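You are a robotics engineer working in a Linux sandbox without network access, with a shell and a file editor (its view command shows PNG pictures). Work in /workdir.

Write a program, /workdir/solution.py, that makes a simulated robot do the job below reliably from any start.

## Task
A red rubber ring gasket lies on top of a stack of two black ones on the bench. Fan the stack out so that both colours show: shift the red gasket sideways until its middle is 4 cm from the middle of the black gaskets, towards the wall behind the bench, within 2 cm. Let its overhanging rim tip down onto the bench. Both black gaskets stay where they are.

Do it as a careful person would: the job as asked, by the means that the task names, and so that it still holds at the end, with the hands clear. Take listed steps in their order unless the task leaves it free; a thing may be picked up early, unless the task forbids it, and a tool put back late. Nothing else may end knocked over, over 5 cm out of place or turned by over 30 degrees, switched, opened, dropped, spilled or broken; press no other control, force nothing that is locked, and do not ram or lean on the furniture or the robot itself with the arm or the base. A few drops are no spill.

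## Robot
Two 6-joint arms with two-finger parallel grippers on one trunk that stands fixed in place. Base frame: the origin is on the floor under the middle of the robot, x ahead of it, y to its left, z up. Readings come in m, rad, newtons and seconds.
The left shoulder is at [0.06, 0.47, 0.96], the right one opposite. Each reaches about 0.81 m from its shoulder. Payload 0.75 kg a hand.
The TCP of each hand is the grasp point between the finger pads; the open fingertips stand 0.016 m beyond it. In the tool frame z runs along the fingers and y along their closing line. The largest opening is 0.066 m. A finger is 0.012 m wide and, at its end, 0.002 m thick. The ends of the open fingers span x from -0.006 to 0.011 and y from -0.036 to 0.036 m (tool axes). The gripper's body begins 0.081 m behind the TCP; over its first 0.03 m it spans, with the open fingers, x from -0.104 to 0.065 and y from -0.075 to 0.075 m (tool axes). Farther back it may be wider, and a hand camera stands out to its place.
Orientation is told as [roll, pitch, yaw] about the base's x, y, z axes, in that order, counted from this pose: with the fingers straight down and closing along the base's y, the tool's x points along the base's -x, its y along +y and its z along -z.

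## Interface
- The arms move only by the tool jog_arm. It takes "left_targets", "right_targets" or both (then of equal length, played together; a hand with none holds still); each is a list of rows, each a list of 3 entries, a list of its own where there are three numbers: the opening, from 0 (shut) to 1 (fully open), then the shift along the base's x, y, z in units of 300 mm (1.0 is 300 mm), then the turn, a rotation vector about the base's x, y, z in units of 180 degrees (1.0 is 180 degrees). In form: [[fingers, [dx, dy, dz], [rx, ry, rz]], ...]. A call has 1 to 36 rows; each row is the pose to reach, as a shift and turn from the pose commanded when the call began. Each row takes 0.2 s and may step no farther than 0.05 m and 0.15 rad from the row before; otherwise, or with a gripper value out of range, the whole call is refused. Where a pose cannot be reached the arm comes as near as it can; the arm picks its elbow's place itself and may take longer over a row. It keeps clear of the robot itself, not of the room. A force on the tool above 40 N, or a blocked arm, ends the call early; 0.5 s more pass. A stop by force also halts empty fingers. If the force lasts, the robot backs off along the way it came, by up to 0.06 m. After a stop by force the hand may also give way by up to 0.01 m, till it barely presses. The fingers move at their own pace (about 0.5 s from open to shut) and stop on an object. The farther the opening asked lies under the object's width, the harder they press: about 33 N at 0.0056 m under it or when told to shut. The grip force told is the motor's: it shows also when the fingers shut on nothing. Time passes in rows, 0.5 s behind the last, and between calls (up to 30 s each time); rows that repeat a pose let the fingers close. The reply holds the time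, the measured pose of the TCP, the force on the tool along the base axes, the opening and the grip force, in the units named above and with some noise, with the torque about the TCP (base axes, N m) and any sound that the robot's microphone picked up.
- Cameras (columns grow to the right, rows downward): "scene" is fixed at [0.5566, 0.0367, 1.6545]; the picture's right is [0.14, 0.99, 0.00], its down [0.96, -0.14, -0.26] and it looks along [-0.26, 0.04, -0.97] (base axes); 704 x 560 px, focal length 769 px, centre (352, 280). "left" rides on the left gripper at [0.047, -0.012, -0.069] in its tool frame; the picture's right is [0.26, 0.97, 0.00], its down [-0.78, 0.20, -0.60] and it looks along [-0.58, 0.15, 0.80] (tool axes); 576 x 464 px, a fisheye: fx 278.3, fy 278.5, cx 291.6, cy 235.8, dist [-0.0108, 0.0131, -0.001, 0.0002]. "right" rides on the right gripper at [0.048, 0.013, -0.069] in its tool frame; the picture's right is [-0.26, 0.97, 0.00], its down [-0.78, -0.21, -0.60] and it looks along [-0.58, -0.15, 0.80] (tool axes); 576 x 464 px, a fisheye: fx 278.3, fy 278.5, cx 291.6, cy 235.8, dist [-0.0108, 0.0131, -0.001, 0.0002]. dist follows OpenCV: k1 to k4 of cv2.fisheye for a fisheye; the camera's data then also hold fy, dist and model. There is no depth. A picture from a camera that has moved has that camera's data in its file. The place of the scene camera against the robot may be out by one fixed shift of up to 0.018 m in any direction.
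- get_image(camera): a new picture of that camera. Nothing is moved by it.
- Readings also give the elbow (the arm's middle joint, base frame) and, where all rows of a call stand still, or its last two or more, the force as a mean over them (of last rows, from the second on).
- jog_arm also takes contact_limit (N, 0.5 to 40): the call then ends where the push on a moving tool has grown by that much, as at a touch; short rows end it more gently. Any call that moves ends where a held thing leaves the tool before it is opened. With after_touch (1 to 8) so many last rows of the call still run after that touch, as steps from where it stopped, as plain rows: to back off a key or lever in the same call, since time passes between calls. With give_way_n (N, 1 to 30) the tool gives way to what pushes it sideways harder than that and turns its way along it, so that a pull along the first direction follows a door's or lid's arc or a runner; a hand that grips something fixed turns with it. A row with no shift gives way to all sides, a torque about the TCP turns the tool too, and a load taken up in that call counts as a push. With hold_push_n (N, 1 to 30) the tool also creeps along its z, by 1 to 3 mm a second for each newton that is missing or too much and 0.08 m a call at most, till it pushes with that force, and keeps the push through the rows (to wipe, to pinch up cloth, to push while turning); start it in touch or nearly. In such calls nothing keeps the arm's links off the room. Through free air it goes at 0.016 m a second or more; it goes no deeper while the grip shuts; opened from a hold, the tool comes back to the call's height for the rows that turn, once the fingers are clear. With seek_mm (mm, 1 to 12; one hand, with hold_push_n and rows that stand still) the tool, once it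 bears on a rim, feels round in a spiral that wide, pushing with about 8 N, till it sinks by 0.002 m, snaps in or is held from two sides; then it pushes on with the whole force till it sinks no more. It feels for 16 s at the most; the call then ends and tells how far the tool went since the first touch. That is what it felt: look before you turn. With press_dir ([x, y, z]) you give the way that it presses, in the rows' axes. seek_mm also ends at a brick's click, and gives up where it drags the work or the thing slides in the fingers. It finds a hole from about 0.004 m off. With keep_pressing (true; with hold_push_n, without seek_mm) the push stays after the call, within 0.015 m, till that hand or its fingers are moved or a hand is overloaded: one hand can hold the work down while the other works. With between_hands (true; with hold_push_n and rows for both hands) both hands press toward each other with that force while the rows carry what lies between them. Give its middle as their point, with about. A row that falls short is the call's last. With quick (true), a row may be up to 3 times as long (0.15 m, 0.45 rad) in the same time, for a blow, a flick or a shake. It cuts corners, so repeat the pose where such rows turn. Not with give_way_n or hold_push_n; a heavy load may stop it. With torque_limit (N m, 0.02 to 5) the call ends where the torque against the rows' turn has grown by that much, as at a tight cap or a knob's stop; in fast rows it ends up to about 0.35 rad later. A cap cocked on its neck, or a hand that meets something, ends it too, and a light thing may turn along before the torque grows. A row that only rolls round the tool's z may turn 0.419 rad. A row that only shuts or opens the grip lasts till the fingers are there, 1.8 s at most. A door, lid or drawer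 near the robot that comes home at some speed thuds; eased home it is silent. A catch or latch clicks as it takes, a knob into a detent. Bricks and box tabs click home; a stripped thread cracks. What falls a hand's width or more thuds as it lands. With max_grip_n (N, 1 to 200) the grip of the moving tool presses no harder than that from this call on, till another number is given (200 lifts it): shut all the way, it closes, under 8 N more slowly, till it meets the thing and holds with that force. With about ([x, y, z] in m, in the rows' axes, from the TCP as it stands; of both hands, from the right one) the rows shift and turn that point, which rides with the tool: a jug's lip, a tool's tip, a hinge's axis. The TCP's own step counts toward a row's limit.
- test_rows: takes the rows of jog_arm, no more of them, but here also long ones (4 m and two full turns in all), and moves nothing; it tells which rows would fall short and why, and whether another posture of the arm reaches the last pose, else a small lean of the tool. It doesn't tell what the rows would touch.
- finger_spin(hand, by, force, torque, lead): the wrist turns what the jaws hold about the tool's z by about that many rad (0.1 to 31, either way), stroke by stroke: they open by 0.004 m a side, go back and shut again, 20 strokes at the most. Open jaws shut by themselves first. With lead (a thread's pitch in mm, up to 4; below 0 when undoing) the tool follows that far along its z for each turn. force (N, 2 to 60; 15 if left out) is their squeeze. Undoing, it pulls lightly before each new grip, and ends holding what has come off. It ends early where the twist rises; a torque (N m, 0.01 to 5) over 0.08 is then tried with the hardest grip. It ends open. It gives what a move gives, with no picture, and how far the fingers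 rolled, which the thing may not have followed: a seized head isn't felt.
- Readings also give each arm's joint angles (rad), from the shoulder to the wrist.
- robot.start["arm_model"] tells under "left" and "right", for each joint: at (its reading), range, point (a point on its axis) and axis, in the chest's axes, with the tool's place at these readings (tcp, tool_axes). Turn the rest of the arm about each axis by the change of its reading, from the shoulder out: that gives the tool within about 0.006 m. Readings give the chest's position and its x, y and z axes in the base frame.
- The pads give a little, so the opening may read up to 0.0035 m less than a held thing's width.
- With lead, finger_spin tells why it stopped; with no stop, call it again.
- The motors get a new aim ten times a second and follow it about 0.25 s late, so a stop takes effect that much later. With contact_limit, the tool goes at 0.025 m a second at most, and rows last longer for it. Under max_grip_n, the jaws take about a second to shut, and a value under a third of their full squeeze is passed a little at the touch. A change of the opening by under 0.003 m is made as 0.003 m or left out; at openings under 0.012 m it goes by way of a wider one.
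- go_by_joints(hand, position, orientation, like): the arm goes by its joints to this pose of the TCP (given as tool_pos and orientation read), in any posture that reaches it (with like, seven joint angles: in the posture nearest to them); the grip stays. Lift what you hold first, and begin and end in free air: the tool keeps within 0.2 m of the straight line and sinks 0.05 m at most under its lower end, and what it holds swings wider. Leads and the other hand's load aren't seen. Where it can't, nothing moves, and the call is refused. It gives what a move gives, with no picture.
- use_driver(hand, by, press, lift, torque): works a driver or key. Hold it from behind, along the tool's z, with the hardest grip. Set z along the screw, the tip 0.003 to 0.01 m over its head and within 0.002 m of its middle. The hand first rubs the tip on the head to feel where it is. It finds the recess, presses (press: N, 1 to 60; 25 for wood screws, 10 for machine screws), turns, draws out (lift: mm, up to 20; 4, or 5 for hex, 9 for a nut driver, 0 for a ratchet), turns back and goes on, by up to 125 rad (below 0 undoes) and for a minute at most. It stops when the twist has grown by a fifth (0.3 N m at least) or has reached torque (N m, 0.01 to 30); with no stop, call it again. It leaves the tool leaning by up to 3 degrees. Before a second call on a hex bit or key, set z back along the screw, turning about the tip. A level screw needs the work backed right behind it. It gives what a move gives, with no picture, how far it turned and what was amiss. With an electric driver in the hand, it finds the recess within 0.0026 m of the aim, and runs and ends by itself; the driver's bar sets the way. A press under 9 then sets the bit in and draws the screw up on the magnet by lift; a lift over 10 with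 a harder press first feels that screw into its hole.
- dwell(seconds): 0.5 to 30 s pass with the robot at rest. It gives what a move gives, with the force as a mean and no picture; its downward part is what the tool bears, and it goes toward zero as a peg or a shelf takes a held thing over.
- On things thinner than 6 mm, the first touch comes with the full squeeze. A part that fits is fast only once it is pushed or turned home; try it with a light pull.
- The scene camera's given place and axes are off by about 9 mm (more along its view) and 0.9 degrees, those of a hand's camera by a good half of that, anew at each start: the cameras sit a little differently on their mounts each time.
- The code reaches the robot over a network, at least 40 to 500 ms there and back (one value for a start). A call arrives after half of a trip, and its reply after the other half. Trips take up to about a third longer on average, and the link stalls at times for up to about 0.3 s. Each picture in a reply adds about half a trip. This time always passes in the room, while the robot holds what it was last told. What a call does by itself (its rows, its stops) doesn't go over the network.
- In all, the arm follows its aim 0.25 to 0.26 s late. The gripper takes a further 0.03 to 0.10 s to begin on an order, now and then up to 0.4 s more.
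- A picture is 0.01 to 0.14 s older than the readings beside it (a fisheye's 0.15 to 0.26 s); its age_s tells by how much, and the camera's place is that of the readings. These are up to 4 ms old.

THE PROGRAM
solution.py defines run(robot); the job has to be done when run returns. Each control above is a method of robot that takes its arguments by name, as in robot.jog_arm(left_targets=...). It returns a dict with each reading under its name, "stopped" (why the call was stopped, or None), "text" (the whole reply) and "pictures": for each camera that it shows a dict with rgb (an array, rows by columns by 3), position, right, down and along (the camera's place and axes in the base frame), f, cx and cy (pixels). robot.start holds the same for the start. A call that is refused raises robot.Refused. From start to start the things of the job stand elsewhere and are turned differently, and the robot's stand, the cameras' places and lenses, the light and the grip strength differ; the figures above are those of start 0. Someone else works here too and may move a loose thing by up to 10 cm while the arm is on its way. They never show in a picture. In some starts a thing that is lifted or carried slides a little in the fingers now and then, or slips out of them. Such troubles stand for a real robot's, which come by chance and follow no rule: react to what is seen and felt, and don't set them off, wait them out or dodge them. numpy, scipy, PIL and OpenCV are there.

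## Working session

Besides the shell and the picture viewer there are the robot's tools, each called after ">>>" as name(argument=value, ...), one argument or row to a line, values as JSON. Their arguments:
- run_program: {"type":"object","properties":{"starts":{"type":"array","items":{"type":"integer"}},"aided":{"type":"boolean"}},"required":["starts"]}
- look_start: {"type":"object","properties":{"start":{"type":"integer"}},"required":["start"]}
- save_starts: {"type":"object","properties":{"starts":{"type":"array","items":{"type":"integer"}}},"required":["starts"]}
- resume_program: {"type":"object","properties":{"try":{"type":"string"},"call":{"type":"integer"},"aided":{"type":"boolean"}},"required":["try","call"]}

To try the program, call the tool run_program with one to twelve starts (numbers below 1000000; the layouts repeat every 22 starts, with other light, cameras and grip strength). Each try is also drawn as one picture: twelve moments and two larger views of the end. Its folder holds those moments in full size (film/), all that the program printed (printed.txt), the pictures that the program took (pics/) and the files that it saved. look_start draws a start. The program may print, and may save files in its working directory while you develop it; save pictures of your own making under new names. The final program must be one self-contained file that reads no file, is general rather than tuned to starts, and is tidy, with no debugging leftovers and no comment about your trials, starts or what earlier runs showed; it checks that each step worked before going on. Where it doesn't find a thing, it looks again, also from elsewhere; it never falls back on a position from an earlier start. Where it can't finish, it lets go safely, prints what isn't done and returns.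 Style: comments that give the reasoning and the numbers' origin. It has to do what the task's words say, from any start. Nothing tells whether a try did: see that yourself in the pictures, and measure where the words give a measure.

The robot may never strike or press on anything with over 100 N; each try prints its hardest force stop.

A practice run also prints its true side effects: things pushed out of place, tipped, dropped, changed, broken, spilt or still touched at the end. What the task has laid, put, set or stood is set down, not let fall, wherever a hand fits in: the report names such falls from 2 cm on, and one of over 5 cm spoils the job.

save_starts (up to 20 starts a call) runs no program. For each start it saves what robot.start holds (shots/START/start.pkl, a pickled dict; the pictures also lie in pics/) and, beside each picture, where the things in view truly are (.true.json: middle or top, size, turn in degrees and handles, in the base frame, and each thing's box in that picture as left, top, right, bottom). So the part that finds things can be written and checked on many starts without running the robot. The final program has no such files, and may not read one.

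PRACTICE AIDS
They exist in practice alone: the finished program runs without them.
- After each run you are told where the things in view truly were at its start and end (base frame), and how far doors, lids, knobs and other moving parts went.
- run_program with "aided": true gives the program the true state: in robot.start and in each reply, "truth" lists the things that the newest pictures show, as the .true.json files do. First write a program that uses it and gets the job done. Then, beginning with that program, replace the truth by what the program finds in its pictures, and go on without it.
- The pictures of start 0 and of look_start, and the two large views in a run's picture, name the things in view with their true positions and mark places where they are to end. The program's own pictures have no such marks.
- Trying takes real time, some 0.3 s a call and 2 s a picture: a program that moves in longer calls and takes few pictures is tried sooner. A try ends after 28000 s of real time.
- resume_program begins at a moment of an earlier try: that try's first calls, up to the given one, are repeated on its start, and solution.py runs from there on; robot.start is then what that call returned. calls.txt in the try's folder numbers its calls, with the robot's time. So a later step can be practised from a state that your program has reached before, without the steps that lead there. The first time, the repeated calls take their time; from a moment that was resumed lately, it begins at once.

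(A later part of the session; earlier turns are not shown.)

>>> run_program(
  starts=[0,1,2,3],
)

```text
start 0: the program ran to its end; ended at 61 s after 49 calls; force stops 0; side effects: none; picture: runs/007_start0/film.png
truly, at the start (base frame, m): flange gasket middle [0.51, 0.1, 0.913], turned 90.0 degrees; refrigeration bench top [0.448, 0.04, 0.9], turned -90.0 degrees; used pump impeller middle [0.377, -0.16, 0.907], turned 165.0 degrees; filter drier middle [0.452, 0.339, 0.911], turned -100.0 degrees; flange gasket middle [0.51, 0.1, 0.908], turned 90.0 degrees; flange gasket middle [0.51, 0.1, 0.902], turned 90.0 degrees; refrigerant valve middle [0.71, 0.269, 1.1], turned to -0.0 degrees (shut 0.0, open 90.0); ultrasonic bath timer dial middle [0.643, -0.265, 0.948], turned to -0.0 degrees (shut 0.0, open 120.0)
truly, at the end (base frame, m): flange gasket middle [0.551, 0.096, 0.91], turned 95.0 degrees; refrigeration bench top [0.448, 0.04, 0.9], turned -90.0 degrees; used pump impeller middle [0.377, -0.16, 0.907], turned 165.0 degrees; filter drier middle [0.452, 0.339, 0.911], turned -100.0 degrees; flange gasket middle [0.51, 0.099, 0.908], turned 93.0 degrees; flange gasket middle [0.51, 0.099, 0.902], turned 93.0 degrees; ultrasonic bath timer dial middle [0.643, -0.265, 0.948], turned to -0.0 degrees (shut 0.0, open 120.0); ultrasonic bath start button middle [0.654, -0.33, 0.95], slid to -0.0 (shut 0.0, open 0.003); lab balance tare button middle [0.5, -0.62, 0.961], slid to -0.0 (shut 0.0, open 0.002); bearings drawer middle [0.493, -0.34, 0.723], slid to 0.0 (shut 0.0, open 0.368)
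truly, parts that move: refrigerant valve turns from 0 (shut) to 90 (open) degrees: -0 at the start, -0 to -0 on the way, -0 at the end; ultrasonic bath timer dial turns from 0 (shut) to 120 (open) degrees: -0 at the start, -0 to -0 on the way, -0 at the end; ultrasonic bath start button slides from 0 (shut) to 3 (open) mm: -0 at the start, -0 to -0 on the way, -0 at the end; bearings drawer slides from 0 (shut) to 368 (open) mm: 0 at the start, 0 to 0 on the way, 0 at the end; copper drawer slides from 0 (shut) to 368 (open) mm: 0 at the start, 0 to 0 on the way, 0 at the end; vacuum valve turns from 0 (shut) to 90 (open) degrees: -0 at the start, -0 to -0 on the way, -0 at the end; lab balance tare button slides from 0 (shut) to 2 (open) mm: -0 at the start, -0 to -0 on the way, -0 at the end
d [ 8.   0.4 -4.5] got [ 8.3  0.4 -4.8] F [-20.2, 12.2, -2.9] w 0.0141 12.9  
        depth 3.64 out 0.4 across -0.5 off [16.4 -0.9] head 4.4 below 4.4 n [-0.1 -0.4] black [522.5  92.5 907. ] cover 0.86 0.44 
 37.9 l shift    cmd [8.  0.3 0.6] got [ 8.2 -0.1 -0.3] F [-19.7, 12.4, -3.4] w 0.0141 13.6  
        depth 3.64 out 0.3 across -0.5 off [24.7 -0.4] head 4.2 below 4.3 n [ 0.1 -0.5] black [522.5  92.  906.9] cover 0.85 0.57 
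 40.0 l shift    cmd [8.  0.2 0.8] got [8.3 0.9 1.8] F [-20.6, 12.5, -4.0] w 0.0141 13.1  
        depth 3.52 out 0.3 across -0.4 off [32.8  1. ] head 5.9 below 6.0 n [ 0.2 -0.5] black [522.8  91.5 906.6] cover 0.85 0.67 
 41.9 l shift    cmd [ 7.2 -1.  -0.9] got [ 7.5 -1.2 -1. ] F [-21.7, 13.0, -3.3] w 0.0141 12.8  
        depth 3.52 out 0.2 across -0.4 off [40.4  0.2] head 5.0 below 5.1 n [ 0.2 -0.5] black [522.7  90.8 906.7] cover 0.85 0.71 
 43.9 l set_down cmd [-0.  -0.  -3.1] got [ 0.3 -0.1  0.1] F [-7.6, 4.7, 2.5] w 0.0141 13.2  
        depth 3.53 out 0.2 across -0.4 off [40.6  0.1] head 5.0 below 5.2 n [ 0.2 -0.5] black [522.8  90.7 906.7] cover 0.85 0.69 
 45.9 l set_down cmd [-0.  -0.  -3.1] got [ 1.2 -1.  -0.4] F [5.3, -3.6, 6.8] w 0.0141 13.0  
        depth 3.53 out 0.2 across -0.4 off [41.9 -0.5] head 4.6 below 4.6 n [-0.1 -0.4] black [522.7  90.7 906.7] cover 0.85 0.69 
 47.8 l set_down cmd [-0.  -0.  -2.8] got [ 0.4  0.  -2.8] F [4.8, -3.1, 6.4] w 0.0141 13.2  
        depth 3.53 out 0.2 across -0.4 off [42.  -0.7] head 1.7 below 1.8 n [ 0.  -0.5] black [522.8  90.7 906.7] cover 0.86 0.69 
 49.8 l set_down cmd [-0.  -0.  -1.5] got [-0.2 -0.2 -1.9] F [2.0, -1.8, 5.9] w 0.0141 13.3  
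        depth 3.59 out 0.3 across -0.4 off [41.9 -0.8] head -0.1 below 0.0 n [ 0.1 -0.5] black [523.1  90.8 906.9] cover 0.86 0.69 
 52.0 l let_go   cmd [0. 0. 0.] got [-0.1 -0.2 -0.7] F [-2.6, 1.9, 3.8] w 0.03 0.0  
 53.7 l let_go   cmd [ 0.  0. 60.] got [-1.5  0.2 38.6] F [-10.0, 6.6, -8.8] w 0.03 0.0  
 56.0 l survey   cmd [-109.    31.5   24.8] got [-103.8   31.3   30.3] F [16.0, -11.5, 3.4] w 0.0657 0.1  
        tip left [-0.39, -19.05, 104.87] lean 32 level [ 3.1 -2.3  0. ]
        depth -46.55 out -98.2 across -46.5 off [41.9 -1.3] head -10.8 below -1.0 n [12.5 -0.4] black [523.2  96.  908. ] cover 0.92 0.76 
Done: the red gasket lies 42 mm towards the wall and -1 mm to the left of the black ones, with its rim on the bench.
 60.6 l park     cmd [-185.4  134.1   98.6] got [-184.9  133.2  111.2] F [5.8, -6.0, 0.0] w 0.0657 0.0

start 1: the program ran to its end; ended at 62 s after 51 calls; force stops 0; side effects: none; picture: runs/007_start1/film.png
truly, at the start (base frame, m): flange gasket middle [0.46, 0.05, 0.913], turned 90.0 degrees; refrigeration bench top [0.398, -0.01, 0.9], turned -90.0 degrees; filter drier middle [0.402, 0.289, 0.911], turned -100.0 degrees; flange gasket middle [0.46, 0.05, 0.908], turned 90.0 degrees; flange gasket middle [0.46, 0.05, 0.902], turned 90.0 degrees; used pump impeller middle [0.456, -0.21, 0.907], turned 165.0 degrees; refrigerant valve middle [0.66, 0.219, 1.1], turned to -0.0 degrees (shut 0.0, open 90.0); vacuum valve middle [0.66, 0.4, 1.122], turned to -0.0 degrees (shut 0.0, open 90.0); copper drawer middle [0.442, 0.37, 0.723], slid to 0.0 (shut 0.0, open 0.368); ultrasonic bath timer dial middle [0.593, -0.315, 0.948], turned to -0.0 degrees (shut 0.0, open 120.0)
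truly, at the end (base frame, m): flange gasket middle [0.499, 0.051, 0.91], turned 91.0 degrees; refrigeration bench top [0.398, -0.01, 0.9], turned -90.0 degrees; filter drier middle [0.402, 0.289, 0.911], turned -100.0 degrees; used pump impeller middle [0.456, -0.21, 0.907], turned 165.0 degrees; ultrasonic bath timer dial middle [0.593, -0.315, 0.948], turned to -0.0 degrees (shut 0.0, open 120.0); flange gasket middle [0.459, 0.051, 0.908], turned 90.0 degrees; flange gasket middle [0.46, 0.051, 0.902], turned 90.0 degrees; ultrasonic bath start button middle [0.604, -0.38, 0.95], slid to -0.0 (shut 0.0, open 0.003); bearings drawer middle [0.443, -0.39, 0.723], slid to 0.0 (shut 0.0, open 0.368); copper drawer middle [0.442, 0.37, 0.723], slid to 0.0 (shut 0.0, open 0.368); ultrasonic bath lid middle [0.728, -0.3, 1.073], turned -90.0 degrees; balance pan middle [0.57, -0.61, 0.993], turned -90.0 degrees
truly, parts that move: refrigerant valve turns from 0 (shut) to 90 (open) degrees: -0 at the start, -0 to -0 on the way, -0 at the end; vacuum valve turns from 0 (shut) to 90 (open) degrees: -0 at the start, -0 to -0 on the way, -0 at the end; copper drawer slides from 0 (shut) to 368 (open) mm: 0 at the start, 0 to 0 on the way, 0 at the end; ultrasonic bath timer dial turns from 0 (shut) to 120 (open) degrees: -0 at the start, -0 to -0 on the way, -0 at the end; ultrasonic bath start button slides from 0 (shut) to 3 (open) mm: -0 at the start, -0 to -0 on the way, -0 at the end; bearings drawer slides from 0 (shut) to 368 (open) mm: 0 at the start, 0 to 0 on the way, 0 at the end
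-0.8] got [ 7.2 -0.4  4.3] F [-18.2, 14.8, -4.4] w 0.0137 15.9  
        depth 3.46 out 0.5 across -0.5 off [ 7.9 -1.5] head 10.5 below 10.5 n [0.2 0. ] black [460.4  55.9 913. ] cover 0.78 0.47 
 39.6 l shift    cmd [ 8.   0.4 -5. ] got [ 7.3  0.4 -5.1] F [-16.4, 14.5, -3.0] w 0.0137 15.8  
        depth 3.56 out 0.6 across -0.5 off [15.1 -0.9] head 5.3 below 5.5 n [ 0.4 -0.3] black [460.3  56.  913. ] cover 0.78 0.53 
 41.6 l shift    cmd [ 8.   0.3 -0.3] got [ 8.2 -0.9  0. ] F [-17.4, 14.7, -2.5] w 0.0137 15.7  
        depth 3.49 out 0.6 across -0.6 off [23.1 -1.9] head 4.9 below 5.2 n [ 0.6 -0.3] black [460.3  55.8 913.1] cover 0.78 0.49 
 43.5 l shift    cmd [8.  0.9 0.1] got [ 8.9  1.5 -0.1] F [-19.4, 15.1, -3.7] w 0.0137 16.0  
        depth 3.50 out 0.5 across -0.6 off [32.1 -0.5] head 4.6 below 5.0 n [ 0.7 -0.3] black [460.2  55.7 913.3] cover 0.78 0.57 
 45.4 l shift    cmd [7.9 0.5 0.4] got [ 8.2 -0.2 -0.4] F [-20.4, 15.6, -4.4] w 0.0137 15.4  
        depth 3.48 out 0.5 across -0.6 off [40.4 -0.6] head 4.2 below 4.7 n [ 0.7 -0.3] black [460.   55.7 913.3] cover 0.76 0.61 
 47.5 l set_down cmd [-0.  -0.  -2.8] got [ 0.4  0.1 -1.4] F [-11.5, 9.6, 0.3] w 0.0137 15.2  
        depth 3.51 out 0.5 across -0.6 off [40.6 -0.6] head 2.6 below 3.2 n [ 0.8 -0.5] black [460.3  55.9 913.3] cover 0.76 0.60 
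 49.4 l set_down cmd [-0.  -0.  -1.9] got [ 0.8 -0.8 -0.4] F [5.0, -3.6, 4.9] w 0.0137 15.9  
        depth 3.52 out 0.5 across -0.6 off [41.7 -1.4] head 2.6 below 3.1 n [ 0.6 -0.4] black [460.2  55.9 913. ] cover 0.76 0.61 
 51.5 l set_down cmd [-0.  -0.  -1.8] got [-0.5  0.5 -2.8] F [4.7, -4.5, 6.0] w 0.0137 16.0  
        depth 3.54 out 0.6 across -0.6 off [41.1 -0.8] head -0.5 below 0.0 n [ 0.7 -0.5] black [460.3  55.8 913.1] cover 0.78 0.61 
 54.0 l let_go   cmd [0. 0. 0.] got [ 0.4 -0.2  0.5] F [7.3, -3.9, 2.2] w 0.0297 0.1  
 55.7 l let_go   cmd [ 0.  0. 60.] got [ 0.1  0.  51.1] F [-16.3, 12.6, -7.1] w 0.0297 0.1  
 58.1 l survey   cmd [-118.4   39.9   19.4] got [-114.7   40.7   15. ] F [15.0, -13.1, 3.0] w 0.0658 0.0  
        tip left [-1.39, -18.66, 91.08] lean 24 level [ 0.5 -2.6  0. ]
        depth -43.53 out -106.5 across -54.4 off [39.9 -0.5] head -10.3 below -0.7 n [12.8 -0.6] black [459.8  56.2 912.1] cover 0.99 0.68 
Done: the red gasket lies 40 mm towards the wall and -1 mm to the left of the black ones, with its rim on the bench.
 62.2 l park     cmd [-128.7  168.   102.8] got [-129.2  164.4  114.1] F [4.7, -5.2, -1.6] w 0.0658 0.1

start 2: the program ran to its end; ended at 73 s after 67 calls; force stops 0; side effects: none; picture: runs/007_start2/film.png
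truly, at the start (base frame, m): flange gasket middle [0.46, 0.05, 0.913], turned 90.0 degrees; refrigeration bench top [0.398, -0.01, 0.9], turned -90.0 degrees; filter drier middle [0.402, 0.289, 0.911], turned -100.0 degrees; flange gasket middle [0.46, 0.05, 0.908], turned 90.0 degrees; flange gasket middle [0.46, 0.05, 0.902], turned 90.0 degrees; refrigerant valve middle [0.66, 0.219, 1.1], turned to -0.0 degrees (shut 0.0, open 90.0); vacuum valve middle [0.66, 0.4, 1.122], turned to -0.0 degrees (shut 0.0, open 90.0); copper drawer middle [0.442, 0.37, 0.723], slid to 0.0 (shut 0.0, open 0.368); ultrasonic bath timer dial middle [0.593, -0.315, 0.948], turned to -0.0 degrees (shut 0.0, open 120.0)
truly, at the end (base frame, m): flange gasket middle [0.503, 0.049, 0.91], turned 94.0 degrees; refrigeration bench top [0.398, -0.01, 0.9], turned -90.0 degrees; filter drier middle [0.402, 0.289, 0.911], turned -100.0 degrees; used pump impeller middle [0.398, -0.389, 0.907], turned 165.0 degrees; flange gasket middle [0.462, 0.05, 0.908], turned 92.0 degrees; ultrasonic bath timer dial middle [0.593, -0.315, 0.948], turned to -0.0 degrees (shut 0.0, open 120.0); flange gasket middle [0.461, 0.05, 0.902], turned 91.0 degrees; ultrasonic bath start button middle [0.604, -0.38, 0.95], slid to -0.0 (shut 0.0, open 0.003); refrigerant valve middle [0.66, 0.219, 1.1], turned to -0.0 degrees (shut 0.0, open 90.0); copper drawer middle [0.442, 0.37, 0.723], slid to 0.0 (shut 0.0, open 0.368); bearings drawer middle [0.443, -0.39, 0.723], slid to 0.0 (shut 0.0, open 0.368)
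truly, parts that move: refrigerant valve turns from 0 (shut) to 90 (open) degrees: -0 at the start, -0 to -0 on the way, -0 at the end; vacuum valve turns from 0 (shut) to 90 (open) degrees: -0 at the start, -0 to -0 on the way, -0 at the end; copper drawer slides from 0 (shut) to 368 (open) mm: 0 at the start, 0 to 0 on the way, 0 at the end; ultrasonic bath timer dial turns from 0 (shut) to 120 (open) degrees: -0 at the start, -0 to -0 on the way, -0 at the end; ultrasonic bath start button slides from 0 (shut) to 3 (open) mm: -0 at the start, -0 to -0 on the way, -0 at the end; bearings drawer slides from 0 (shut) to 368 (open) mm: 0 at the start, 0 to 0 on the way, 0 at the end
  0.4 -2.4] got [ 9.   0.2 -2.8] F [-16.0, 12.4, -2.9] w 0.0141 15.7  
        depth 4.00 out -0.2 across -0.6 off [17.  -1.4] head 4.6 below 4.7 n [ 0.3 -0.2] black [469.6  59.2 912.8] cover 0.81 0.44 
 52.8 l shift    cmd [8.  0.5 0.4] got [7.9 1.1 0.8] F [-16.2, 12.7, -3.9] w 0.0141 16.3  
        depth 4.02 out -0.2 across -0.6 off [24.8 -0.1] head 5.4 below 5.6 n [ 0.4 -0.2] black [469.4  59.2 913.1] cover 0.81 0.54 
 54.4 l shift    cmd [ 8.   0.  -0.4] got [ 8.5 -0.5 -0.7] F [-16.6, 12.8, -3.3] w 0.0141 15.9  
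        depth 4.01 out -0.2 across -0.6 off [33.2 -0.9] head 4.4 below 4.7 n [ 0.5 -0.3] black [469.6  59.1 913. ] cover 0.81 0.60 
 56.1 l shift    cmd [6.8 0.9 0.6] got [6.9 1.3 0. ] F [-17.8, 13.2, -2.6] w 0.0141 15.6  
        depth 3.97 out -0.2 across -0.6 off [40.1  0.4] head 4.3 below 4.7 n [ 0.6 -0.4] black [469.6  59.4 912.5] cover 0.81 0.64 
 57.8 l set_down cmd [-0.  -0.  -2.8] got [ 0.2 -0.1 -0.1] F [-4.9, 3.9, 2.8] w 0.0141 15.9  
        depth 3.97 out -0.3 across -0.6 off [40.4  0.3] head 4.2 below 4.6 n [ 0.5 -0.4] black [469.5  59.3 912.5] cover 0.79 0.64 
 59.6 l set_down cmd [-0.  -0.  -2.8] got [ 0.7 -0.6 -1.6] F [3.1, -3.0, 6.9] w 0.0141 16.3  
        depth 3.93 out -0.2 across -0.6 off [41.3 -0.3] head 2.8 below 3.1 n [ 0.4 -0.3] black [469.5  59.4 912.5] cover 0.78 0.62 
 61.3 l set_down cmd [-0.  -0.  -1.8] got [ 0.3 -0.3 -1.2] F [1.6, -2.9, 6.3] w 0.0141 16.0  
        depth 3.98 out -0.2 across -0.6 off [41.5 -0.5] head 1.6 below 1.8 n [ 0.3 -0.3] black [469.6  59.2 912.6] cover 0.81 0.62 
 63.0 l set_down cmd [-0.  -0.  -1.5] got [ 0.   0.  -1.5] F [0.5, -0.2, 5.3] w 0.0141 16.3  
        depth 4.04 out -0.2 across -0.6 off [41.6 -0.6] head 0.1 below 0.3 n [ 0.2 -0.3] black [469.5  59.5 912.7] cover 0.82 0.64 
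 64.9 l let_go   cmd [0. 0. 0.] got [ 0.1 -0.4 -1.9] F [3.5, -2.1, 5.3] w 0.0301 0.1  
 66.5 l let_go   cmd [ 0.  0. 60.] got [-0.9  0.  40.4] F [-6.7, 4.2, -7.5] w 0.0301 0.1  
 68.6 l survey   cmd [-112.6   41.5   30.5] got [-109.2   41.4   36.2] F [13.9, -12.7, 3.4] w 0.0659 0.0  
        tip left [5.59, -17.59, 94.21] lean 27 level [ 2.6 -2.8 -0. ]
        depth -52.77 out -106.8 across -47.3 off [41.4 -1.2] head -10.8 below -1.0 n [12.6 -0.6] black [466.7  58.3 912.2] cover 0.92 0.71 
Done: the red gasket lies 41 mm towards the wall and -1 mm to the left of the black ones, with its rim on the bench.
 72.5 l park     cmd [-134.5  167.8   92.3] got [-132.8  163.7  102.7] F [6.2, -5.5, -0.9] w 0.0659 0.1

start 3: the program ran to its end; ended at 56 s after 53 calls; force stops 0; side effects: none; picture: runs/007_start3/film.png
truly, at the start (base frame, m): flange gasket middle [0.46, 0.05, 0.913], turned 90.0 degrees; refrigeration bench top [0.398, -0.01, 0.9], turned -90.0 degrees; filter drier middle [0.402, 0.289, 0.911], turned -100.0 degrees; flange gasket middle [0.46, 0.05, 0.908], turned 90.0 degrees; flange gasket middle [0.46, 0.05, 0.902], turned 90.0 degrees; refrigerant valve middle [0.66, 0.219, 1.1], turned to -0.0 degrees (shut 0.0, open 90.0); used pump impeller middle [0.533, -0.21, 0.907], turned 165.0 degrees; vacuum valve middle [0.66, 0.4, 1.122], turned to -0.0 degrees (shut 0.0, open 90.0); copper drawer middle [0.442, 0.37, 0.723], slid to 0.0 (shut 0.0, open 0.368)
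truly, at the end (base frame, m): flange gasket middle [0.501, 0.049, 0.91], turned 97.0 degrees; refrigeration bench top [0.398, -0.01, 0.9], turned -90.0 degrees; filter drier middle [0.402, 0.289, 0.911], turned -100.0 degrees; used pump impeller middle [0.533, -0.21, 0.907], turned 165.0 degrees; ultrasonic bath timer dial middle [0.593, -0.315, 0.948], turned to -0.0 degrees (shut 0.0, open 120.0); flange gasket middle [0.46, 0.049, 0.908], turned 93.0 degrees; flange gasket middle [0.46, 0.049, 0.902], turned 92.0 degrees; ultrasonic bath start button middle [0.604, -0.38, 0.95], slid to -0.0 (shut 0.0, open 0.003); refrigerant valve middle [0.66, 0.219, 1.1], turned to -0.0 degrees (shut 0.0, open 90.0); copper drawer middle [0.442, 0.37, 0.723], slid to 0.0 (shut 0.0, open 0.368); bearings drawer middle [0.442, -0.39, 0.723], slid to 0.0 (shut 0.0, open 0.368)
truly, parts that move: refrigerant valve turns from 0 (shut) to 90 (open) degrees: -0 at the start, -0 to -0 on the way, -0 at the end; vacuum valve turns from 0 (shut) to 90 (open) degrees: -0 at the start, -0 to -0 on the way, -0 at the end; copper drawer slides from 0 (shut) to 368 (open) mm: 0 at the start, 0 to 0 on the way, 0 at the end; bearings drawer slides from 0 (shut) to 368 (open) mm: 0 at the start, 0 to 0 on the way, 0 at the end; ultrasonic bath timer dial turns from 0 (shut) to 120 (open) degrees: -0 at the start, -0 to -0 on the way, -0 at the end; ultrasonic bath start button slides from 0 (shut) to 3 (open) mm: -0 at the start, -0 to -0 on the way, -0 at the end
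  cmd [ 8.   0.6 -0.5] got [ 7.6 -0.6  4.8] F [-16.8, 14.8, -3.2] w 0.0137 15.8  
        depth 3.61 out -0.6 across -0.2 off [ 9.6 -3.7] head 10.9 below 10.9 n [-2.1 -1.8] black [456.7  51.3 913.9] cover 0.81 0.46 
 36.1 l shift    cmd [ 7.9  1.  -5. ] got [ 8.2  1.  -3.5] F [-15.3, 12.7, -1.8] w 0.0137 16.3  
        depth 3.63 out -0.6 across -0.2 off [17.8 -3. ] head 6.8 below 6.8 n [-2.2 -1.9] black [456.7  51.5 914.2] cover 0.81 0.47 
 37.7 l shift    cmd [ 7.9  1.1 -1.8] got [ 7.2  0.6 -1.8] F [-18.5, 15.1, -3.4] w 0.0137 15.5  
        depth 3.63 out -0.6 across -0.2 off [25.  -2.3] head 4.9 below 4.9 n [-2.1 -2. ] black [456.8  51.5 914.7] cover 0.81 0.53 
 39.4 l shift    cmd [7.9 1.2 0.1] got [ 8.6  2.2 -1.1] F [-19.1, 15.9, -4.3] w 0.0137 15.9  
        depth 3.56 out -0.7 across -0.2 off [33.3 -0.3] head 3.8 below 3.8 n [-2.1 -1.9] black [456.7  51.7 914.6] cover 0.81 0.58 
 41.0 l shift    cmd [6.7 0.3 1.2] got [ 5.8 -0.8  0.9] F [-20.3, 16.4, -4.4] w 0.0137 15.7  
        depth 3.55 out -0.6 across -0.2 off [39.3 -0.9] head 4.7 below 4.7 n [-2.  -1.9] black [457.   51.9 914.7] cover 0.81 0.60 
 42.5 l set_down cmd [-0.  -0.  -2.8] got [ 0.2  0.2 -0.7] F [-12.1, 9.9, 1.2] w 0.0137 15.7  
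        depth 3.55 out -0.6 across -0.2 off [39.7 -0.8] head 4.2 below 4.2 n [-2. -2.] black [456.7  51.8 914.4] cover 0.81 0.60 
 44.1 l set_down cmd [-0.  -0.  -2.5] got [ 0.8 -0.2 -0.9] F [-5.3, 4.1, 2.2] w 0.0137 15.7  
        depth 3.55 out -0.6 across -0.2 off [40.3 -1.1] head 3.3 below 3.3 n [-2.  -1.9] black [456.8  51.6 914.4] cover 0.81 0.60 
 45.7 l set_down cmd [-0. -0. -2.] got [ 1.  -0.5 -2.5] F [-5.5, 2.6, 3.5] w 0.0137 15.5  
        depth 3.55 out -0.6 across -0.2 off [41.1 -1.6] head 0.7 below 0.7 n [-2.1 -2. ] black [456.7  51.7 914.7] cover 0.81 0.64 
 48.0 l let_go   cmd [0. 0. 0.] got [ 0.2 -0.1 -0.1] F [-5.6, 2.9, -3.0] w 0.0296 0.0  
 49.6 l let_go   cmd [ 0.  0. 60.] got [-0.4 -0.1 45.7] F [-14.0, 11.7, -7.7] w 0.0296 0.0  
 51.8 l survey   cmd [-117.    43.5   22.9] got [-113.5   43.    22.7] F [16.1, -14.0, 3.1] w 0.0657 0.1  
        tip left None lean 26 level [0.4 0.  0. ]
        depth -48.46 out -110.4 across -52.3 off [41.4 -2.1] head -11.2 below -1.4 n [12.7 -0.2] black [455.   50.6 915.4] cover 0.94 0.72 
Done: the red gasket lies 41 mm towards the wall and -2 mm to the left of the black ones, with its rim on the bench.
 55.7 l park     cmd [-126.3  173.3   95.6] got [-124.5  170.2  107.5] F [7.4, -8.5, 3.7] w 0.0657 0.0
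```

```bash
cd /workdir; for s in 0 1 2 3; do echo == $s; cut -c1-170 runs/007_start$s/printed.txt | awk '/shift/{n++} n<7' ; done
```

```text
== 0
        tip left [-0.41, -19.1, 105.46] lean 1 level [0. 0. 0.]
        tip right None lean 1 level [0. 0. 0.]
  4.5 r park     cmd [  -7.1 -241.8   46.4] got [  -3.5 -238.7   49.5] F [10.9, 11.3, 6.7] w 0.0661 0.1  
  7.6 l survey   cmd [ 152.4  -55.8 -132.6] got [ 150.8  -54.8 -128.3] F [2.5, -2.5, 7.3] w 0.0661 0.0  
        tip left [-0.42, -19.09, 105.32] lean 28 level [0. 0. 0.]
        depth -55.60 out -78.9 across -34.2 off [ 0.2 -0.9] head -2.9 below -2.9 n [2.3 3.1] black [517.5  92.4 905.7] cover 1.00 0.42 
        depth -55.60 out -78.8 across -36.9 off [-0.  -0.2] head -0.0 below -0.0 n [0. 0.] black [522.6  98.2 905.9] cover 1.00 0.39 
 10.8 l pinch    cmd [ 84.6 -20.6 -21.2] got [ 81.2 -19.1 -30.4] F [-18.7, 11.0, -4.2] w 0.03 0.1  
        depth -24.56 out -5.7 across 1.1 off [-0.  -0.1] head -0.1 below -0.1 n [-0.1  0.1] black [523.1  94.1 907. ] cover 1.00 0.42 
 12.9 l pinch    cmd [ 3.6 -4.4 -5.1] got [ 6.1 -3.6 -4.2] F [-18.8, 12.9, -4.4] w 0.03 0.0  
        depth -20.52 out 1.2 across 2.2 off [-0.  -0.1] head -0.0 below -0.0 n [-0.1  0. ] black [522.8  94.  906.4] cover 1.00 0.43 
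 14.9 l pinch    cmd [ -1.4  -1.7 -12. ] got [ 0.3 -2.5 -5.3] F [5.3, -1.7, 6.5] w 0.03 0.1  
        depth -15.25 out 3.1 across 0.6 off [-0.  -0.1] head -0.0 below -0.0 n [-0.1  0.1] black [522.3  93.7 906.4] cover 0.99 0.43 
 17.0 l pinch    cmd [ -0.4  -0.5 -10.6] got [  0.    0.2 -10.2] F [5.1, -2.1, 6.2] w 0.03 0.0  
        depth -5.22 out 3.2 across 0.5 off [-0.1 -0.1] head 0.0 below 0.0 n [-0.   0.1] black [522.4  94.1 906.4] cover 0.96 0.44 
 19.0 l pinch    cmd [-0.3 -0.4 -4.6] got [-0.7 -0.9 -5. ] F [3.6, -3.2, 6.8] w 0.03 0.1  
        depth 0.05 out 3.2 across -0.6 off [-0.1 -0.1] head -0.0 below -0.0 n [-0.1  0.1] black [522.6  94.4 906.6] cover 0.88 0.44 
 21.0 l pinch    cmd [ 0.4  0.5 -1.5] got [ 0.  -0.2 -2.3] F [4.2, -2.3, 7.1] w 0.03 0.0  
        depth 2.17 out 3.4 across -0.9 off [-0.1 -0.1] head -0.0 below -0.0 n [-0.1  0.1] black [522.5  94.1 906.7] cover 0.85 0.46 
 24.0 l pinch    cmd [0. 0. 0.] got [ 0.  -0.5 -1.3] F [4.3, -3.9, 6.6] w 0.0141 13.3  
        depth 3.69 out 0.8 across -0.6 off [ 0.7 -0.9] head -0.1 below -0.1 n [0.4 0.5] black [523.7  92.6 906.7] cover 0.76 0.46 
 25.9 l shift    cmd [ 0.4 -0.3  3. ] got [ 0.3 -0.2  0.1] F [-5.6, 2.2, 2.3] w 0.0141 12.7  
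        depth 3.59 out 0.6 across -0.6 off [ 1.  -1.1] head -0.1 below -0.1 n [0.1 0.3] black [523.8  92.5 906.8] cover 0.85 0.46 
 27.9 l shift    cmd [ 0.4 -0.3  3. ] got [-1.   0.4  0. ] F [-12.7, 8.6, -3.5] w 0.0141 12.7  
        depth 3.58 out 0.5 across -0.5 off [ 0.8 -1.1] head 0.1 below 0.1 n [-0.1  0. ] black [523.   92.9 906.4] cover 0.85 0.46 
 29.9 l shift    cmd [ 0.4 -0.3  3. ] got [-0.1  0.   2. ] F [-15.8, 11.3, -2.8] w 0.0141 12.0  
        depth 3.56 out 0.5 across -0.6 off [ 0.9 -1.1] head 1.9 below 1.9 n [ 0.1 -0.1] black [522.6  93.  906.6] cover 0.85 0.44 
 31.9 l shift    cmd [ 0.4 -0.3  3. ] got [-0.2  0.   1. ] F [-14.1, 10.9, -5.2] w 0.0141 13.1  
        depth 3.55 out 0.5 across -0.6 off [ 0.8 -0.9] head 2.9 below 2.9 n [ 0.3 -0.3] black [522.6  93.1 906.3] cover 0.85 0.46 
 33.8 l shift    cmd [8.  0.2 2.1] got [ 7.1 -0.6  6.7] F [-19.3, 12.4, -3.9] w 0.0141 13.6  
        depth 3.57 out 0.3 across -0.4 off [ 8.2 -1.4] head 9.5 below 9.5 n [-0.3 -0.1] black [522.4  92.7 906.9] cover 0.85 0.35 
 35.8 l shift    cmd [ 8.   0.4 -4.5] got [ 8.3  0.4 -4.8] F [-20.2, 12.2, -2.9] w 0.0141 12.9  
        depth 3.64 out 0.4 across -0.5 off [16.4 -0.9] head 4.4 below 4.4 n [-0.1 -0.4] black [522.5  92.5 907. ] cover 0.86 0.44 
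== 1
        tip left [-1.52, -18.67, 91.27] lean 1 level [0. 0. 0.]
        tip right [-0.78, -13.65, 75.61] lean 1 level [0. 0. 0.]
  4.1 r park     cmd [  -1.6 -214.2   45.9] got [   0.8 -211.    46.6] F [9.3, 9.1, 5.7] w 0.0661 0.1  
  7.4 l survey   cmd [  54.  -109.6  -95.1] got [  54.1 -107.4  -89.6] F [2.3, -1.6, 7.5] w 0.0661 0.1  
        tip left [-1.49, -18.65, 91.11] lean 26 level [0. 0. 0.]
        depth -59.92 out -81.3 across -22.3 off [-1.4  1. ] head 0.1 below 0.1 n [2.6 0.5] black [456.4  53.7 905.8] cover 1.00 0.40 
        depth -59.92 out -82.8 across -24.0 off [ 0.  -0.2] head -0.2 below -0.2 n [0. 0.] black [460.6  55.9 911.7] cover 1.00 0.42 
 10.7 l pinch    cmd [ 74.9 -42.8 -25.5] got [ 71.9 -44.  -32.7] F [-16.1, 14.9, -2.5] w 0.03 0.1  
        depth -26.14 out -2.5 across -2.7 off [ 0.1 -0.1] head -0.1 below -0.1 n [0.2 0.1] black [460.7  55.5 912.7] cover 0.99 0.39 
 12.8 l pinch    cmd [ 3.7  0.1 -6.8] got [ 2.6  1.  -6.4] F [-13.0, 10.3, -1.2] w 0.03 0.1  
        depth -19.99 out -1.3 across -0.4 off [ 0.1 -0.1] head -0.2 below -0.2 n [0.1 0.1] black [460.5  55.2 913.1] cover 0.96 0.40 
 14.8 l pinch    cmd [  0.3   0.3 -12. ] got [ 2.2 -1.8 -7.7] F [2.8, -2.6, 6.1] w 0.03 0.1  
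        depth -12.30 out 1.5 across 0.0 off [ 0.  -0.1] head -0.1 below -0.1 n [0.1 0.1] black [460.7  55.2 912.8] cover 0.96 0.42 
 16.8 l pinch    cmd [-0.  -0.  -8.9] got [ 0.7  0.  -8.6] F [1.7, -0.7, 7.0] w 0.03 0.1  
        depth -3.45 out 2.0 across 0.6 off [-0. -0.] head -0.0 below -0.0 n [0.1 0.1] black [460.6  55.2 912.9] cover 0.85 0.44 
 19.0 l pinch    cmd [-0.4 -0.4 -3.6] got [-0.6  0.8 -4.7] F [-1.5, 2.2, 4.5] w 0.03 0.1  
        depth 0.93 out 0.9 across 0.7 off [-0.  -0.1] head -0.1 below -0.1 n [0.1 0.2] black [460.9  55.1 912.6] cover 0.81 0.44 
 21.0 l pinch    cmd [-0.5 -0.5 -1. ] got [ 0.1 -0.1 -0.4] F [2.4, -2.8, 5.1] w 0.03 0.0  
        depth 1.59 out 1.0 across 0.7 off [-0.  -0.1] head -0.1 below -0.1 n [-0.   0.2] black [460.9  55.2 912.9] cover 0.81 0.44 
 23.0 l pinch    cmd [-0.5 -0.5 -1. ] got [ 0.   0.2 -1.4] F [0.4, 0.2, 4.7] w 0.03 0.1  
        depth 2.64 out 0.8 across 0.7 off [-0.  -0.1] head -0.2 below -0.2 n [0.  0.2] black [460.7  55.2 912.8] cover 0.79 0.40 
 25.8 l pinch    cmd [0. 0. 0.] got [-0.5 -0.6 -0.7] F [-0.4, 1.5, 4.9] w 0.014 16.1  
        depth 3.49 out 0.7 across -0.6 off [0.1 0. ] head -0.1 below -0.1 n [0.2 0.2] black [461.4  55.1 912.8] cover 0.78 0.44 
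 27.8 l shift    cmd [ 0.3 -0.4  3. ] got [ 0.1 -0.1  0. ] F [-0.9, 1.8, 0.6] w 0.014 16.0  
        depth 3.47 out 0.7 across -0.6 off [ 0.1 -0.1] head -0.1 below -0.1 n [0.1 0.2] black [461.4  55.1 912.7] cover 0.78 0.44 
 29.9 l shift    cmd [ 0.3 -0.4  3. ] got [-1.2  0.5  0. ] F [-6.4, 5.0, -1.3] w 0.0137 15.6  
        depth 3.48 out 0.6 across -0.6 off [-0. -0.] head -0.1 below -0.1 n [0.2 0.2] black [460.3  55.5 912.6] cover 0.78 0.44 
 31.9 l shift    cmd [ 0.3 -0.4  3. ] got [-0.3 -0.1  1.1] F [-11.5, 11.3, -3.7] w 0.0137 15.8  
        depth 3.46 out 0.6 across -0.6 off [-0.4 -0.1] head 0.8 below 0.8 n [0.4 0. ] black [460.5  55.7 912.7] cover 0.76 0.44 
 33.9 l shift    cmd [ 0.3 -0.4  3. ] got [-0.3  0.5  0.7] F [-11.5, 10.7, -4.9] w 0.0137 15.6  
        depth 3.44 out 0.6 across -0.6 off [-0.8  0.2] head 1.4 below 1.4 n [ 0.6 -0.2] black [460.7  55.8 912.9] cover 0.76 0.44 
 35.9 l shift    cmd [ 0.3 -0.4  3. ] got [ 1.1 -1.2  4.5] F [-12.8, 11.0, -4.2] w 0.0137 15.9  
        depth 3.40 out 0.6 across -0.6 off [ 0.2 -0.8] head 5.8 below 5.8 n [ 0.7 -0.2] black [460.5  55.8 912.8] cover 0.76 0.43 
 37.7 l shift    cmd [ 8.   0.2 -0.8] got [ 7.2 -0.4  4.3] F [-18.2, 14.8, -4.4] w 0.0137 15.9  
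        depth 3.46 out 0.5 across -0.5 off [ 7.9 -1.5] head 10.5 below 10.5 n [0.2 0. ] black [460.4  55.9 913. ] cover 0.78 0.47 
== 2
        tip left [5.53, -17.33, 94.37] lean 1 level [0. 0. 0.]
        tip right [-2.06, -18.56, 83.91] lean 1 level [0. 0. 0.]
  3.9 r park     cmd [  -2.6 -217.2   46. ] got [  -0.1 -215.3   48.3] F [8.2, 8.6, 6.4] w 0.0659 0.0  
  7.2 l survey   cmd [  73.  -119.5  -80.9] got [  70.7 -118.2  -76.7] F [0.2, -0.9, 5.9] w 0.0659 0.2  
        tip left [5.53, -17.54, 94.48] lean 32 level [0. 0. 0.]
        depth -70.17 out -61.0 across -13.8 off [ 0.3 -0.7] head -3.0 below -3.0 n [2.7 2.4] black [461.1  54.7 911.4] cover 1.00 0.40 
        depth -70.17 out -61.0 across -17.4 off [ 0.4 -0.5] head -0.8 below -0.8 n [0. 0.] black [466.7  59.8 912.1] cover 1.00 0.39 
 10.4 l pinch    cmd [ 55.3 -31.1 -35.8] got [ 53.3 -31.3 -40.9] F [-15.0, 12.3, -3.0] w 0.0301 0.1  
        depth -28.25 out -4.1 across -1.4 off [ 0.1 -0.1] head -0.2 below -0.2 n [0.3 0.3] black [466.9  58.6 912.1] cover 1.00 0.40 
 12.2 l pinch    cmd [ 3.9 -1.9 -8.9] got [ 4.  -0.8 -9.1] F [-14.8, 10.7, -1.2] w 0.0301 0.2  
        depth -19.09 out -0.7 across 0.4 off [ 0.1 -0.1] head -0.2 below -0.2 n [0.2 0.4] black [467.   58.8 912.6] cover 0.99 0.42 
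 14.0 l pinch    cmd [ -0.3  -0.3 -12. ] got [ 1.9 -2.1 -6.8] F [1.1, -1.8, 6.4] w 0.0301 0.0  
        depth -12.33 out 2.5 across 0.3 off [ 0. -0.] head -0.2 below -0.2 n [0.3 0.4] black [467.2  59.  912.4] cover 0.97 0.43 
 15.6 l pinch    cmd [-0.2 -0.2 -8.9] got [-0.3  0.5 -9.5] F [1.9, -2.2, 6.3] w 0.0301 0.1  
        depth -2.71 out 1.7 across 0.0 off [ 0.  -0.1] head -0.3 below -0.3 n [0.1 0.4] black [467.5  58.9 912.5] cover 0.88 0.44 
 17.3 l pinch    cmd [-0.  -0.  -3.1] got [ 0.3 -0.3 -3. ] F [0.9, -2.0, 5.9] w 0.0301 0.1  
        depth 0.23 out 2.1 across -0.1 off [-0. -0.] head -0.2 below -0.2 n [0.1 0.4] black [467.6  59.2 912.3] cover 0.86 0.44 
 19.0 l pinch    cmd [ 0.1  0.1 -1.4] got [-0.4  0.6 -2.2] F [1.7, -3.1, 5.5] w 0.0301 0.0  
        depth 2.48 out 1.3 across -0.0 off [ 0.  -0.1] head -0.3 below -0.3 n [0.1 0.4] black [467.5  59.1 912.6] cover 0.79 0.44 
 22.0 l pinch    cmd [0. 0. 0.] got [ 0.1  0.2 -1.9] F [-5.5, 5.5, 2.6] w 0.0147 15.5  
        depth 4.55 out -0.2 across -0.9 off [0.7 0.1] head -0.2 below -0.2 n [0.2 0.4] black [468.9  58.6 912.6] cover 0.71 0.44 
Setback: the pinch did not take the red gasket alone.
 23.9 l let_go   cmd [0. 0. 0.] got [-0.5  0.6 -1.1] F [-12.0, 10.0, -1.4] w 0.0296 0.1  
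 25.5 l let_go   cmd [ 0.  0. 60.] got [ 0.6 -0.1 37.9] F [-0.7, 1.4, -7.4] w 0.0296 0.0  
 27.3 l survey   cmd [-72.5  42.9  33. ] got [-68.5  40.8  41.4] F [15.2, -12.4, 2.4] w 0.0656 0.0  
        tip left [5.56, -17.53, 94.64] lean 27 level [ 2.4 -2.7  0. ]
        depth -73.93 out -77.3 across -18.0 off [ 1.  -0.4] head -0.8 below -0.8 n [0.1 0.2] black [466.1  57.4 912.9] cover 1.00 0.39 
        depth -73.93 out -77.2 across -18.2 off [ 1.  -0.4] head -0.7 below -0.7 n [-0.  0.] black [466.4  57.8 912.7] cover 1.00 0.39 
 30.2 l pinch    cmd [ 67.1 -42.2 -39.5] got [ 62.4 -41.  -27.7] F [-15.2, 11.9, -4.5] w 0.0336 0.0  
        depth -46.18 out -4.4 across -4.4 off [0.7 0. ] head 0.0 below 0.0 n [0.3 0.2] black [468.2  58.1 912. ] cover 1.00 0.39 
 31.8 l pinch    cmd [  6.3  -0.  -26.8] got [  6.7  -0.8 -20.9] F [0.8, -1.7, 5.8] w 0.0296 0.0  
        depth -24.99 out 1.4 across -0.6 off [0.7 0. ] head -0.0 below -0.0 n [0.  0.2] black [468.8  58.8 911.8] cover 1.00 0.42 
 33.5 l pinch    cmd [  0.4   0.4 -12. ] got [  1.1   0.  -12.4] F [1.0, -1.9, 6.2] w 0.0296 0.0  
        depth -12.85 out 2.0 across 0.0 off [0.6 0.1] head 0.0 below 0.0 n [0.1 0.2] black [469.2  58.6 912.2] cover 0.97 0.43 
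 35.2 l pinch    cmd [-0.  -0.  -9.2] got [-0.8  1.1 -9. ] F [0.7, -1.0, 6.1] w 0.0296 0.0  
        depth -3.55 out 0.7 across -0.0 off [0.6 0.1] head 0.0 below 0.0 n [0.  0.2] black [469.2  58.8 912.2] cover 0.88 0.44 
 36.8 l pinch    cmd [ 0.   0.  -3.6] got [ 0.9 -0.4 -3.2] F [1.3, -2.2, 4.8] w 0.0296 0.1  
        depth -0.14 out 1.5 across 0.1 off [0.6 0.1] head -0.0 below -0.0 n [0.  0.2] black [469.3  58.8 912.4] cover 0.83 0.44 
 38.4 l pinch    cmd [-0.1 -0.1 -1.6] got [-0.5  0.6 -2.4] F [2.2, -2.0, 6.6] w 0.0296 0.1  
        depth 1.96 out 0.9 across 0.1 off [0.6 0. ] head -0.2 below -0.2 n [-0.1  0.3] black [469.3  59.  912.4] cover 0.74 0.46 
 40.1 l pinch    cmd [-0.1 -0.1 -1. ] got [ 0.1 -0.1 -1. ] F [-2.7, 1.4, 4.6] w 0.0296 0.0  
        depth 3.00 out 0.7 across 0.1 off [0.6 0. ] head -0.2 below -0.2 n [0.  0.3] black [469.5  59.1 912.4] cover 0.79 0.44 
 42.5 l pinch    cmd [0. 0. 0.] got [ 0.3 -0.4 -0.8] F [0.3, -1.1, 5.8] w 0.0141 15.7  
        depth 3.98 out 0.1 across -0.6 off [ 1.3 -0.4] head -0.2 below -0.2 n [0.2 0.4] black [470.2  58.9 912.5] cover 0.78 0.46 
 44.1 l shift    cmd [ 0.4 -0.4  3. ] got [-0.2  0.2  0.1] F [-11.7, 7.8, -1.8] w 0.0141 16.3  
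        depth 3.97 out 0.0 across -0.6 off [ 1.2 -0.3] head -0.1 below -0.1 n [0.2 0.4] black [469.9  59.1 912.4] cover 0.78 0.46 
 45.8 l shift    cmd [ 0.4 -0.4  3. ] got [-0.4  0.4  1.5] F [-14.4, 12.5, -2.7] w 0.0141 15.8  
        depth 3.94 out 0.0 across -0.6 off [ 1.  -0.1] head 1.4 below 1.4 n [0.5 0.2] black [469.6  59.1 912.3] cover 0.79 0.44 
 47.5 l shift    cmd [ 0.4 -0.4  3. ] got [ 0.1 -0.4  1.4] F [-13.2, 10.2, -2.3] w 0.0141 15.4  
        depth 3.92 out 0.0 across -0.6 off [ 1.  -0.2] head 2.7 below 2.7 n [0.6 0.1] black [469.8  58.9 912.7] cover 0.81 0.44 
 49.2 l shift    cmd [8.  0.  2.3] got [ 6.5 -1.1  4.8] F [-15.7, 12.9, -2.2] w 0.0141 16.2  
        depth 3.96 out -0.1 across -0.6 off [ 8.1 -1.6] head 7.4 below 7.4 n [ 0.2 -0.1] black [469.4  59.1 912.7] cover 0.81 0.40 
 50.9 l shift    cmd [ 8.   0.4 -2.4] got [ 9.   0.2 -2.8] F [-16.0, 12.4, -2.9] w 0.0141 15.7  
        depth 4.00 out -0.2 across -0.6 off [17.  -1.4] head 4.6 below 4.7 n [ 0.3 -0.2] black [469.6  59.2 912.8] cover 0.81 0.44 
 52.8 l shift    cmd [8.  0.5 0.4] got [7.9 1.1 0.8] F [-16.2, 12.7, -3.9] w 0.0141 16.3  
        depth 4.02 out -0.2 across -0.6 off [24.8 -0.1] head 5.4 below 5.6 n [ 0.4 -0.2] black [469.4  59.2 913.1] cover 0.81 0.54 
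== 3
        tip left None lean 1 level [0. 0. 0.]
        tip right [2.37, -12.74, 85.76] lean 1 level [0. 0. 0.]
  4.0 r park     cmd [  -3.9 -221.7   45.5] got [  -1.3 -219.5   47.6] F [11.4, 11.6, 7.0] w 0.066 0.0  
  7.3 l survey   cmd [  58.2 -135.5  -45.2] got [  57.6 -133.6  -41.8] F [-1.1, 3.0, 4.3] w 0.066 0.0  
        tip left [2.31, -16.69, 88.89] lean 29 level [0. 0. 0.]
  8.8 l survey   cmd [ 24.5 -21.3  -9.6] got [ 22.3 -21.1 -14.5] F [-12.5, 13.6, -5.2] w 0.066 0.1  
        tip left [2.36, -16.93, 88.86] lean 26 level [0. 0. 0.]
        depth -63.76 out -45.2 across -30.6 off [ 0.4 -0.4] head -0.8 below -0.8 n [-0.   0.4] black [457.6  50.7 915.8] cover 1.00 0.40 
        depth -63.76 out -44.9 across -30.9 off [ 0.2 -0.3] head -0.2 below -0.2 n [-0.  0.] black [457.7  51.5 914.8] cover 1.00 0.40 
 11.4 l pinch    cmd [ 53.3 -11.3 -29.4] got [ 53.4 -12.5 -30. ] F [-16.1, 14.9, -4.6] w 0.03 0.1  
        depth -33.97 out 0.9 across -0.2 off [ 0.2 -0.3] head -0.5 below -0.5 n [0.1 0.5] black [456.9  51.1 914.9] cover 1.00 0.40 
 13.1 l pinch    cmd [  0.2   0.1 -12. ] got [ 2.5 -0.6 -5.6] F [2.9, -2.9, 6.2] w 0.03 0.0  
        depth -28.77 out 3.7 across 1.1 off [ 0.2 -0.3] head -0.5 below -0.5 n [0.  0.4] black [456.6  51.9 914.2] cover 1.00 0.39 
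 14.8 l pinch    cmd [ -0.8  -0.8 -12. ] got [ -0.1   0.3 -13.1] F [2.4, -3.1, 6.1] w 0.03 0.0  
        depth -15.50 out 3.7 across 1.2 off [ 0.1 -0.2] head -0.4 below -0.4 n [0.1 0.4] black [456.5  51.9 914.3] cover 0.99 0.44 
 16.5 l pinch    cmd [ -0.9  -0.8 -10.8] got [ -0.9  -0.1 -11.3] F [2.3, -1.3, 6.4] w 0.03 0.0  
        depth -4.40 out 3.2 across 0.4 off [ 0.1 -0.1] head -0.3 below -0.3 n [0.1 0.4] black [456.4  51.7 914.1] cover 0.90 0.44 
 18.1 l pinch    cmd [-0.3 -0.3 -4.1] got [-0.8 -0.7 -3.5] F [3.9, -3.1, 6.4] w 0.03 0.0  
        depth -0.62 out 3.1 across -0.6 off [ 0.1 -0.1] head -0.4 below -0.4 n [0.1 0.4] black [456.6  51.8 914.2] cover 0.83 0.44 
 19.8 l pinch    cmd [ 0.4  0.4 -1.9] got [ 0.1 -0.3 -2.7] F [1.7, 0.1, 6.0] w 0.03 0.0  
        depth 2.21 out 3.4 across -0.8 off [ 0.1 -0.1] head -0.3 below -0.3 n [0.1 0.4] black [456.7  52.  914.3] cover 0.82 0.44 
 22.3 l pinch    cmd [0. 0. 0.] got [ 0.1 -0.3 -2.2] F [-6.2, 5.6, 1.5] w 0.0152 12.4  
        depth 4.15 out 1.7 across -1.1 off [ 1.2 -1. ] head -0.4 below -0.4 n [0.3 0.5] black [457.   51.6 914.5] cover 0.82 0.44 
 24.0 l shift    cmd [ 0.3 -0.4  3. ] got [-0.3  0.2  0.1] F [-8.1, 7.0, -0.6] w 0.015 16.1  
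        depth 4.09 out 1.3 across -1.0 off [ 1.2 -1.1] head -0.4 below -0.4 n [0.1 0.4] black [457.2  51.6 914.4] cover 0.76 0.46 
 25.6 l shift    cmd [ 0.3 -0.4  3. ] got [-0.8  0.8  0.4] F [-11.1, 11.3, -2.2] w 0.0146 14.1  
        depth 3.99 out 0.5 across -0.8 off [ 0.8 -1. ] head -0.3 below -0.3 n [0.1 0.3] black [456.6  51.3 914.7] cover 0.81 0.46 
 27.9 l shift    cmd [ 0.3 -0.4  3. ] got [-0.6 -0.4  2.7] F [-11.4, 9.3, -1.1] w 0.0138 16.3  
        depth 3.61 out -0.6 across -0.3 off [ 0.9 -2.2] head -0.0 below 0.0 n [-1.3 -1.7] black [456.8  51.2 914.9] cover 0.79 0.46 
 29.5 l shift    cmd [ 0.3 -0.4  3. ] got [0.3 0.  0.9] F [-11.8, 10.5, -4.7] w 0.0138 15.6  
        depth 3.60 out -0.6 across -0.2 off [ 1.3 -2.1] head 0.3 below 0.3 n [-1.7 -2. ] black [456.9  51.2 914.6] cover 0.78 0.46 
 31.2 l shift    cmd [ 0.3 -0.4  3. ] got [ 0.4 -0.3  2.4] F [-12.3, 11.6, -5.2] w 0.0137 16.1  
        depth 3.59 out -0.6 across -0.2 off [ 1.5 -2.4] head 2.5 below 2.5 n [-1.6 -2.2] black [456.7  51.5 914.7] cover 0.79 0.47 
 32.8 l shift    cmd [ 0.3 -0.4  3. ] got [ 0.5 -0.5  3. ] F [-12.8, 12.3, -5.6] w 0.0137 15.9  
        depth 3.59 out -0.6 across -0.2 off [ 1.9 -2.7] head 5.5 below 5.6 n [-1.5 -2.2] black [456.5  51.1 914.8] cover 0.81 0.47 
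```

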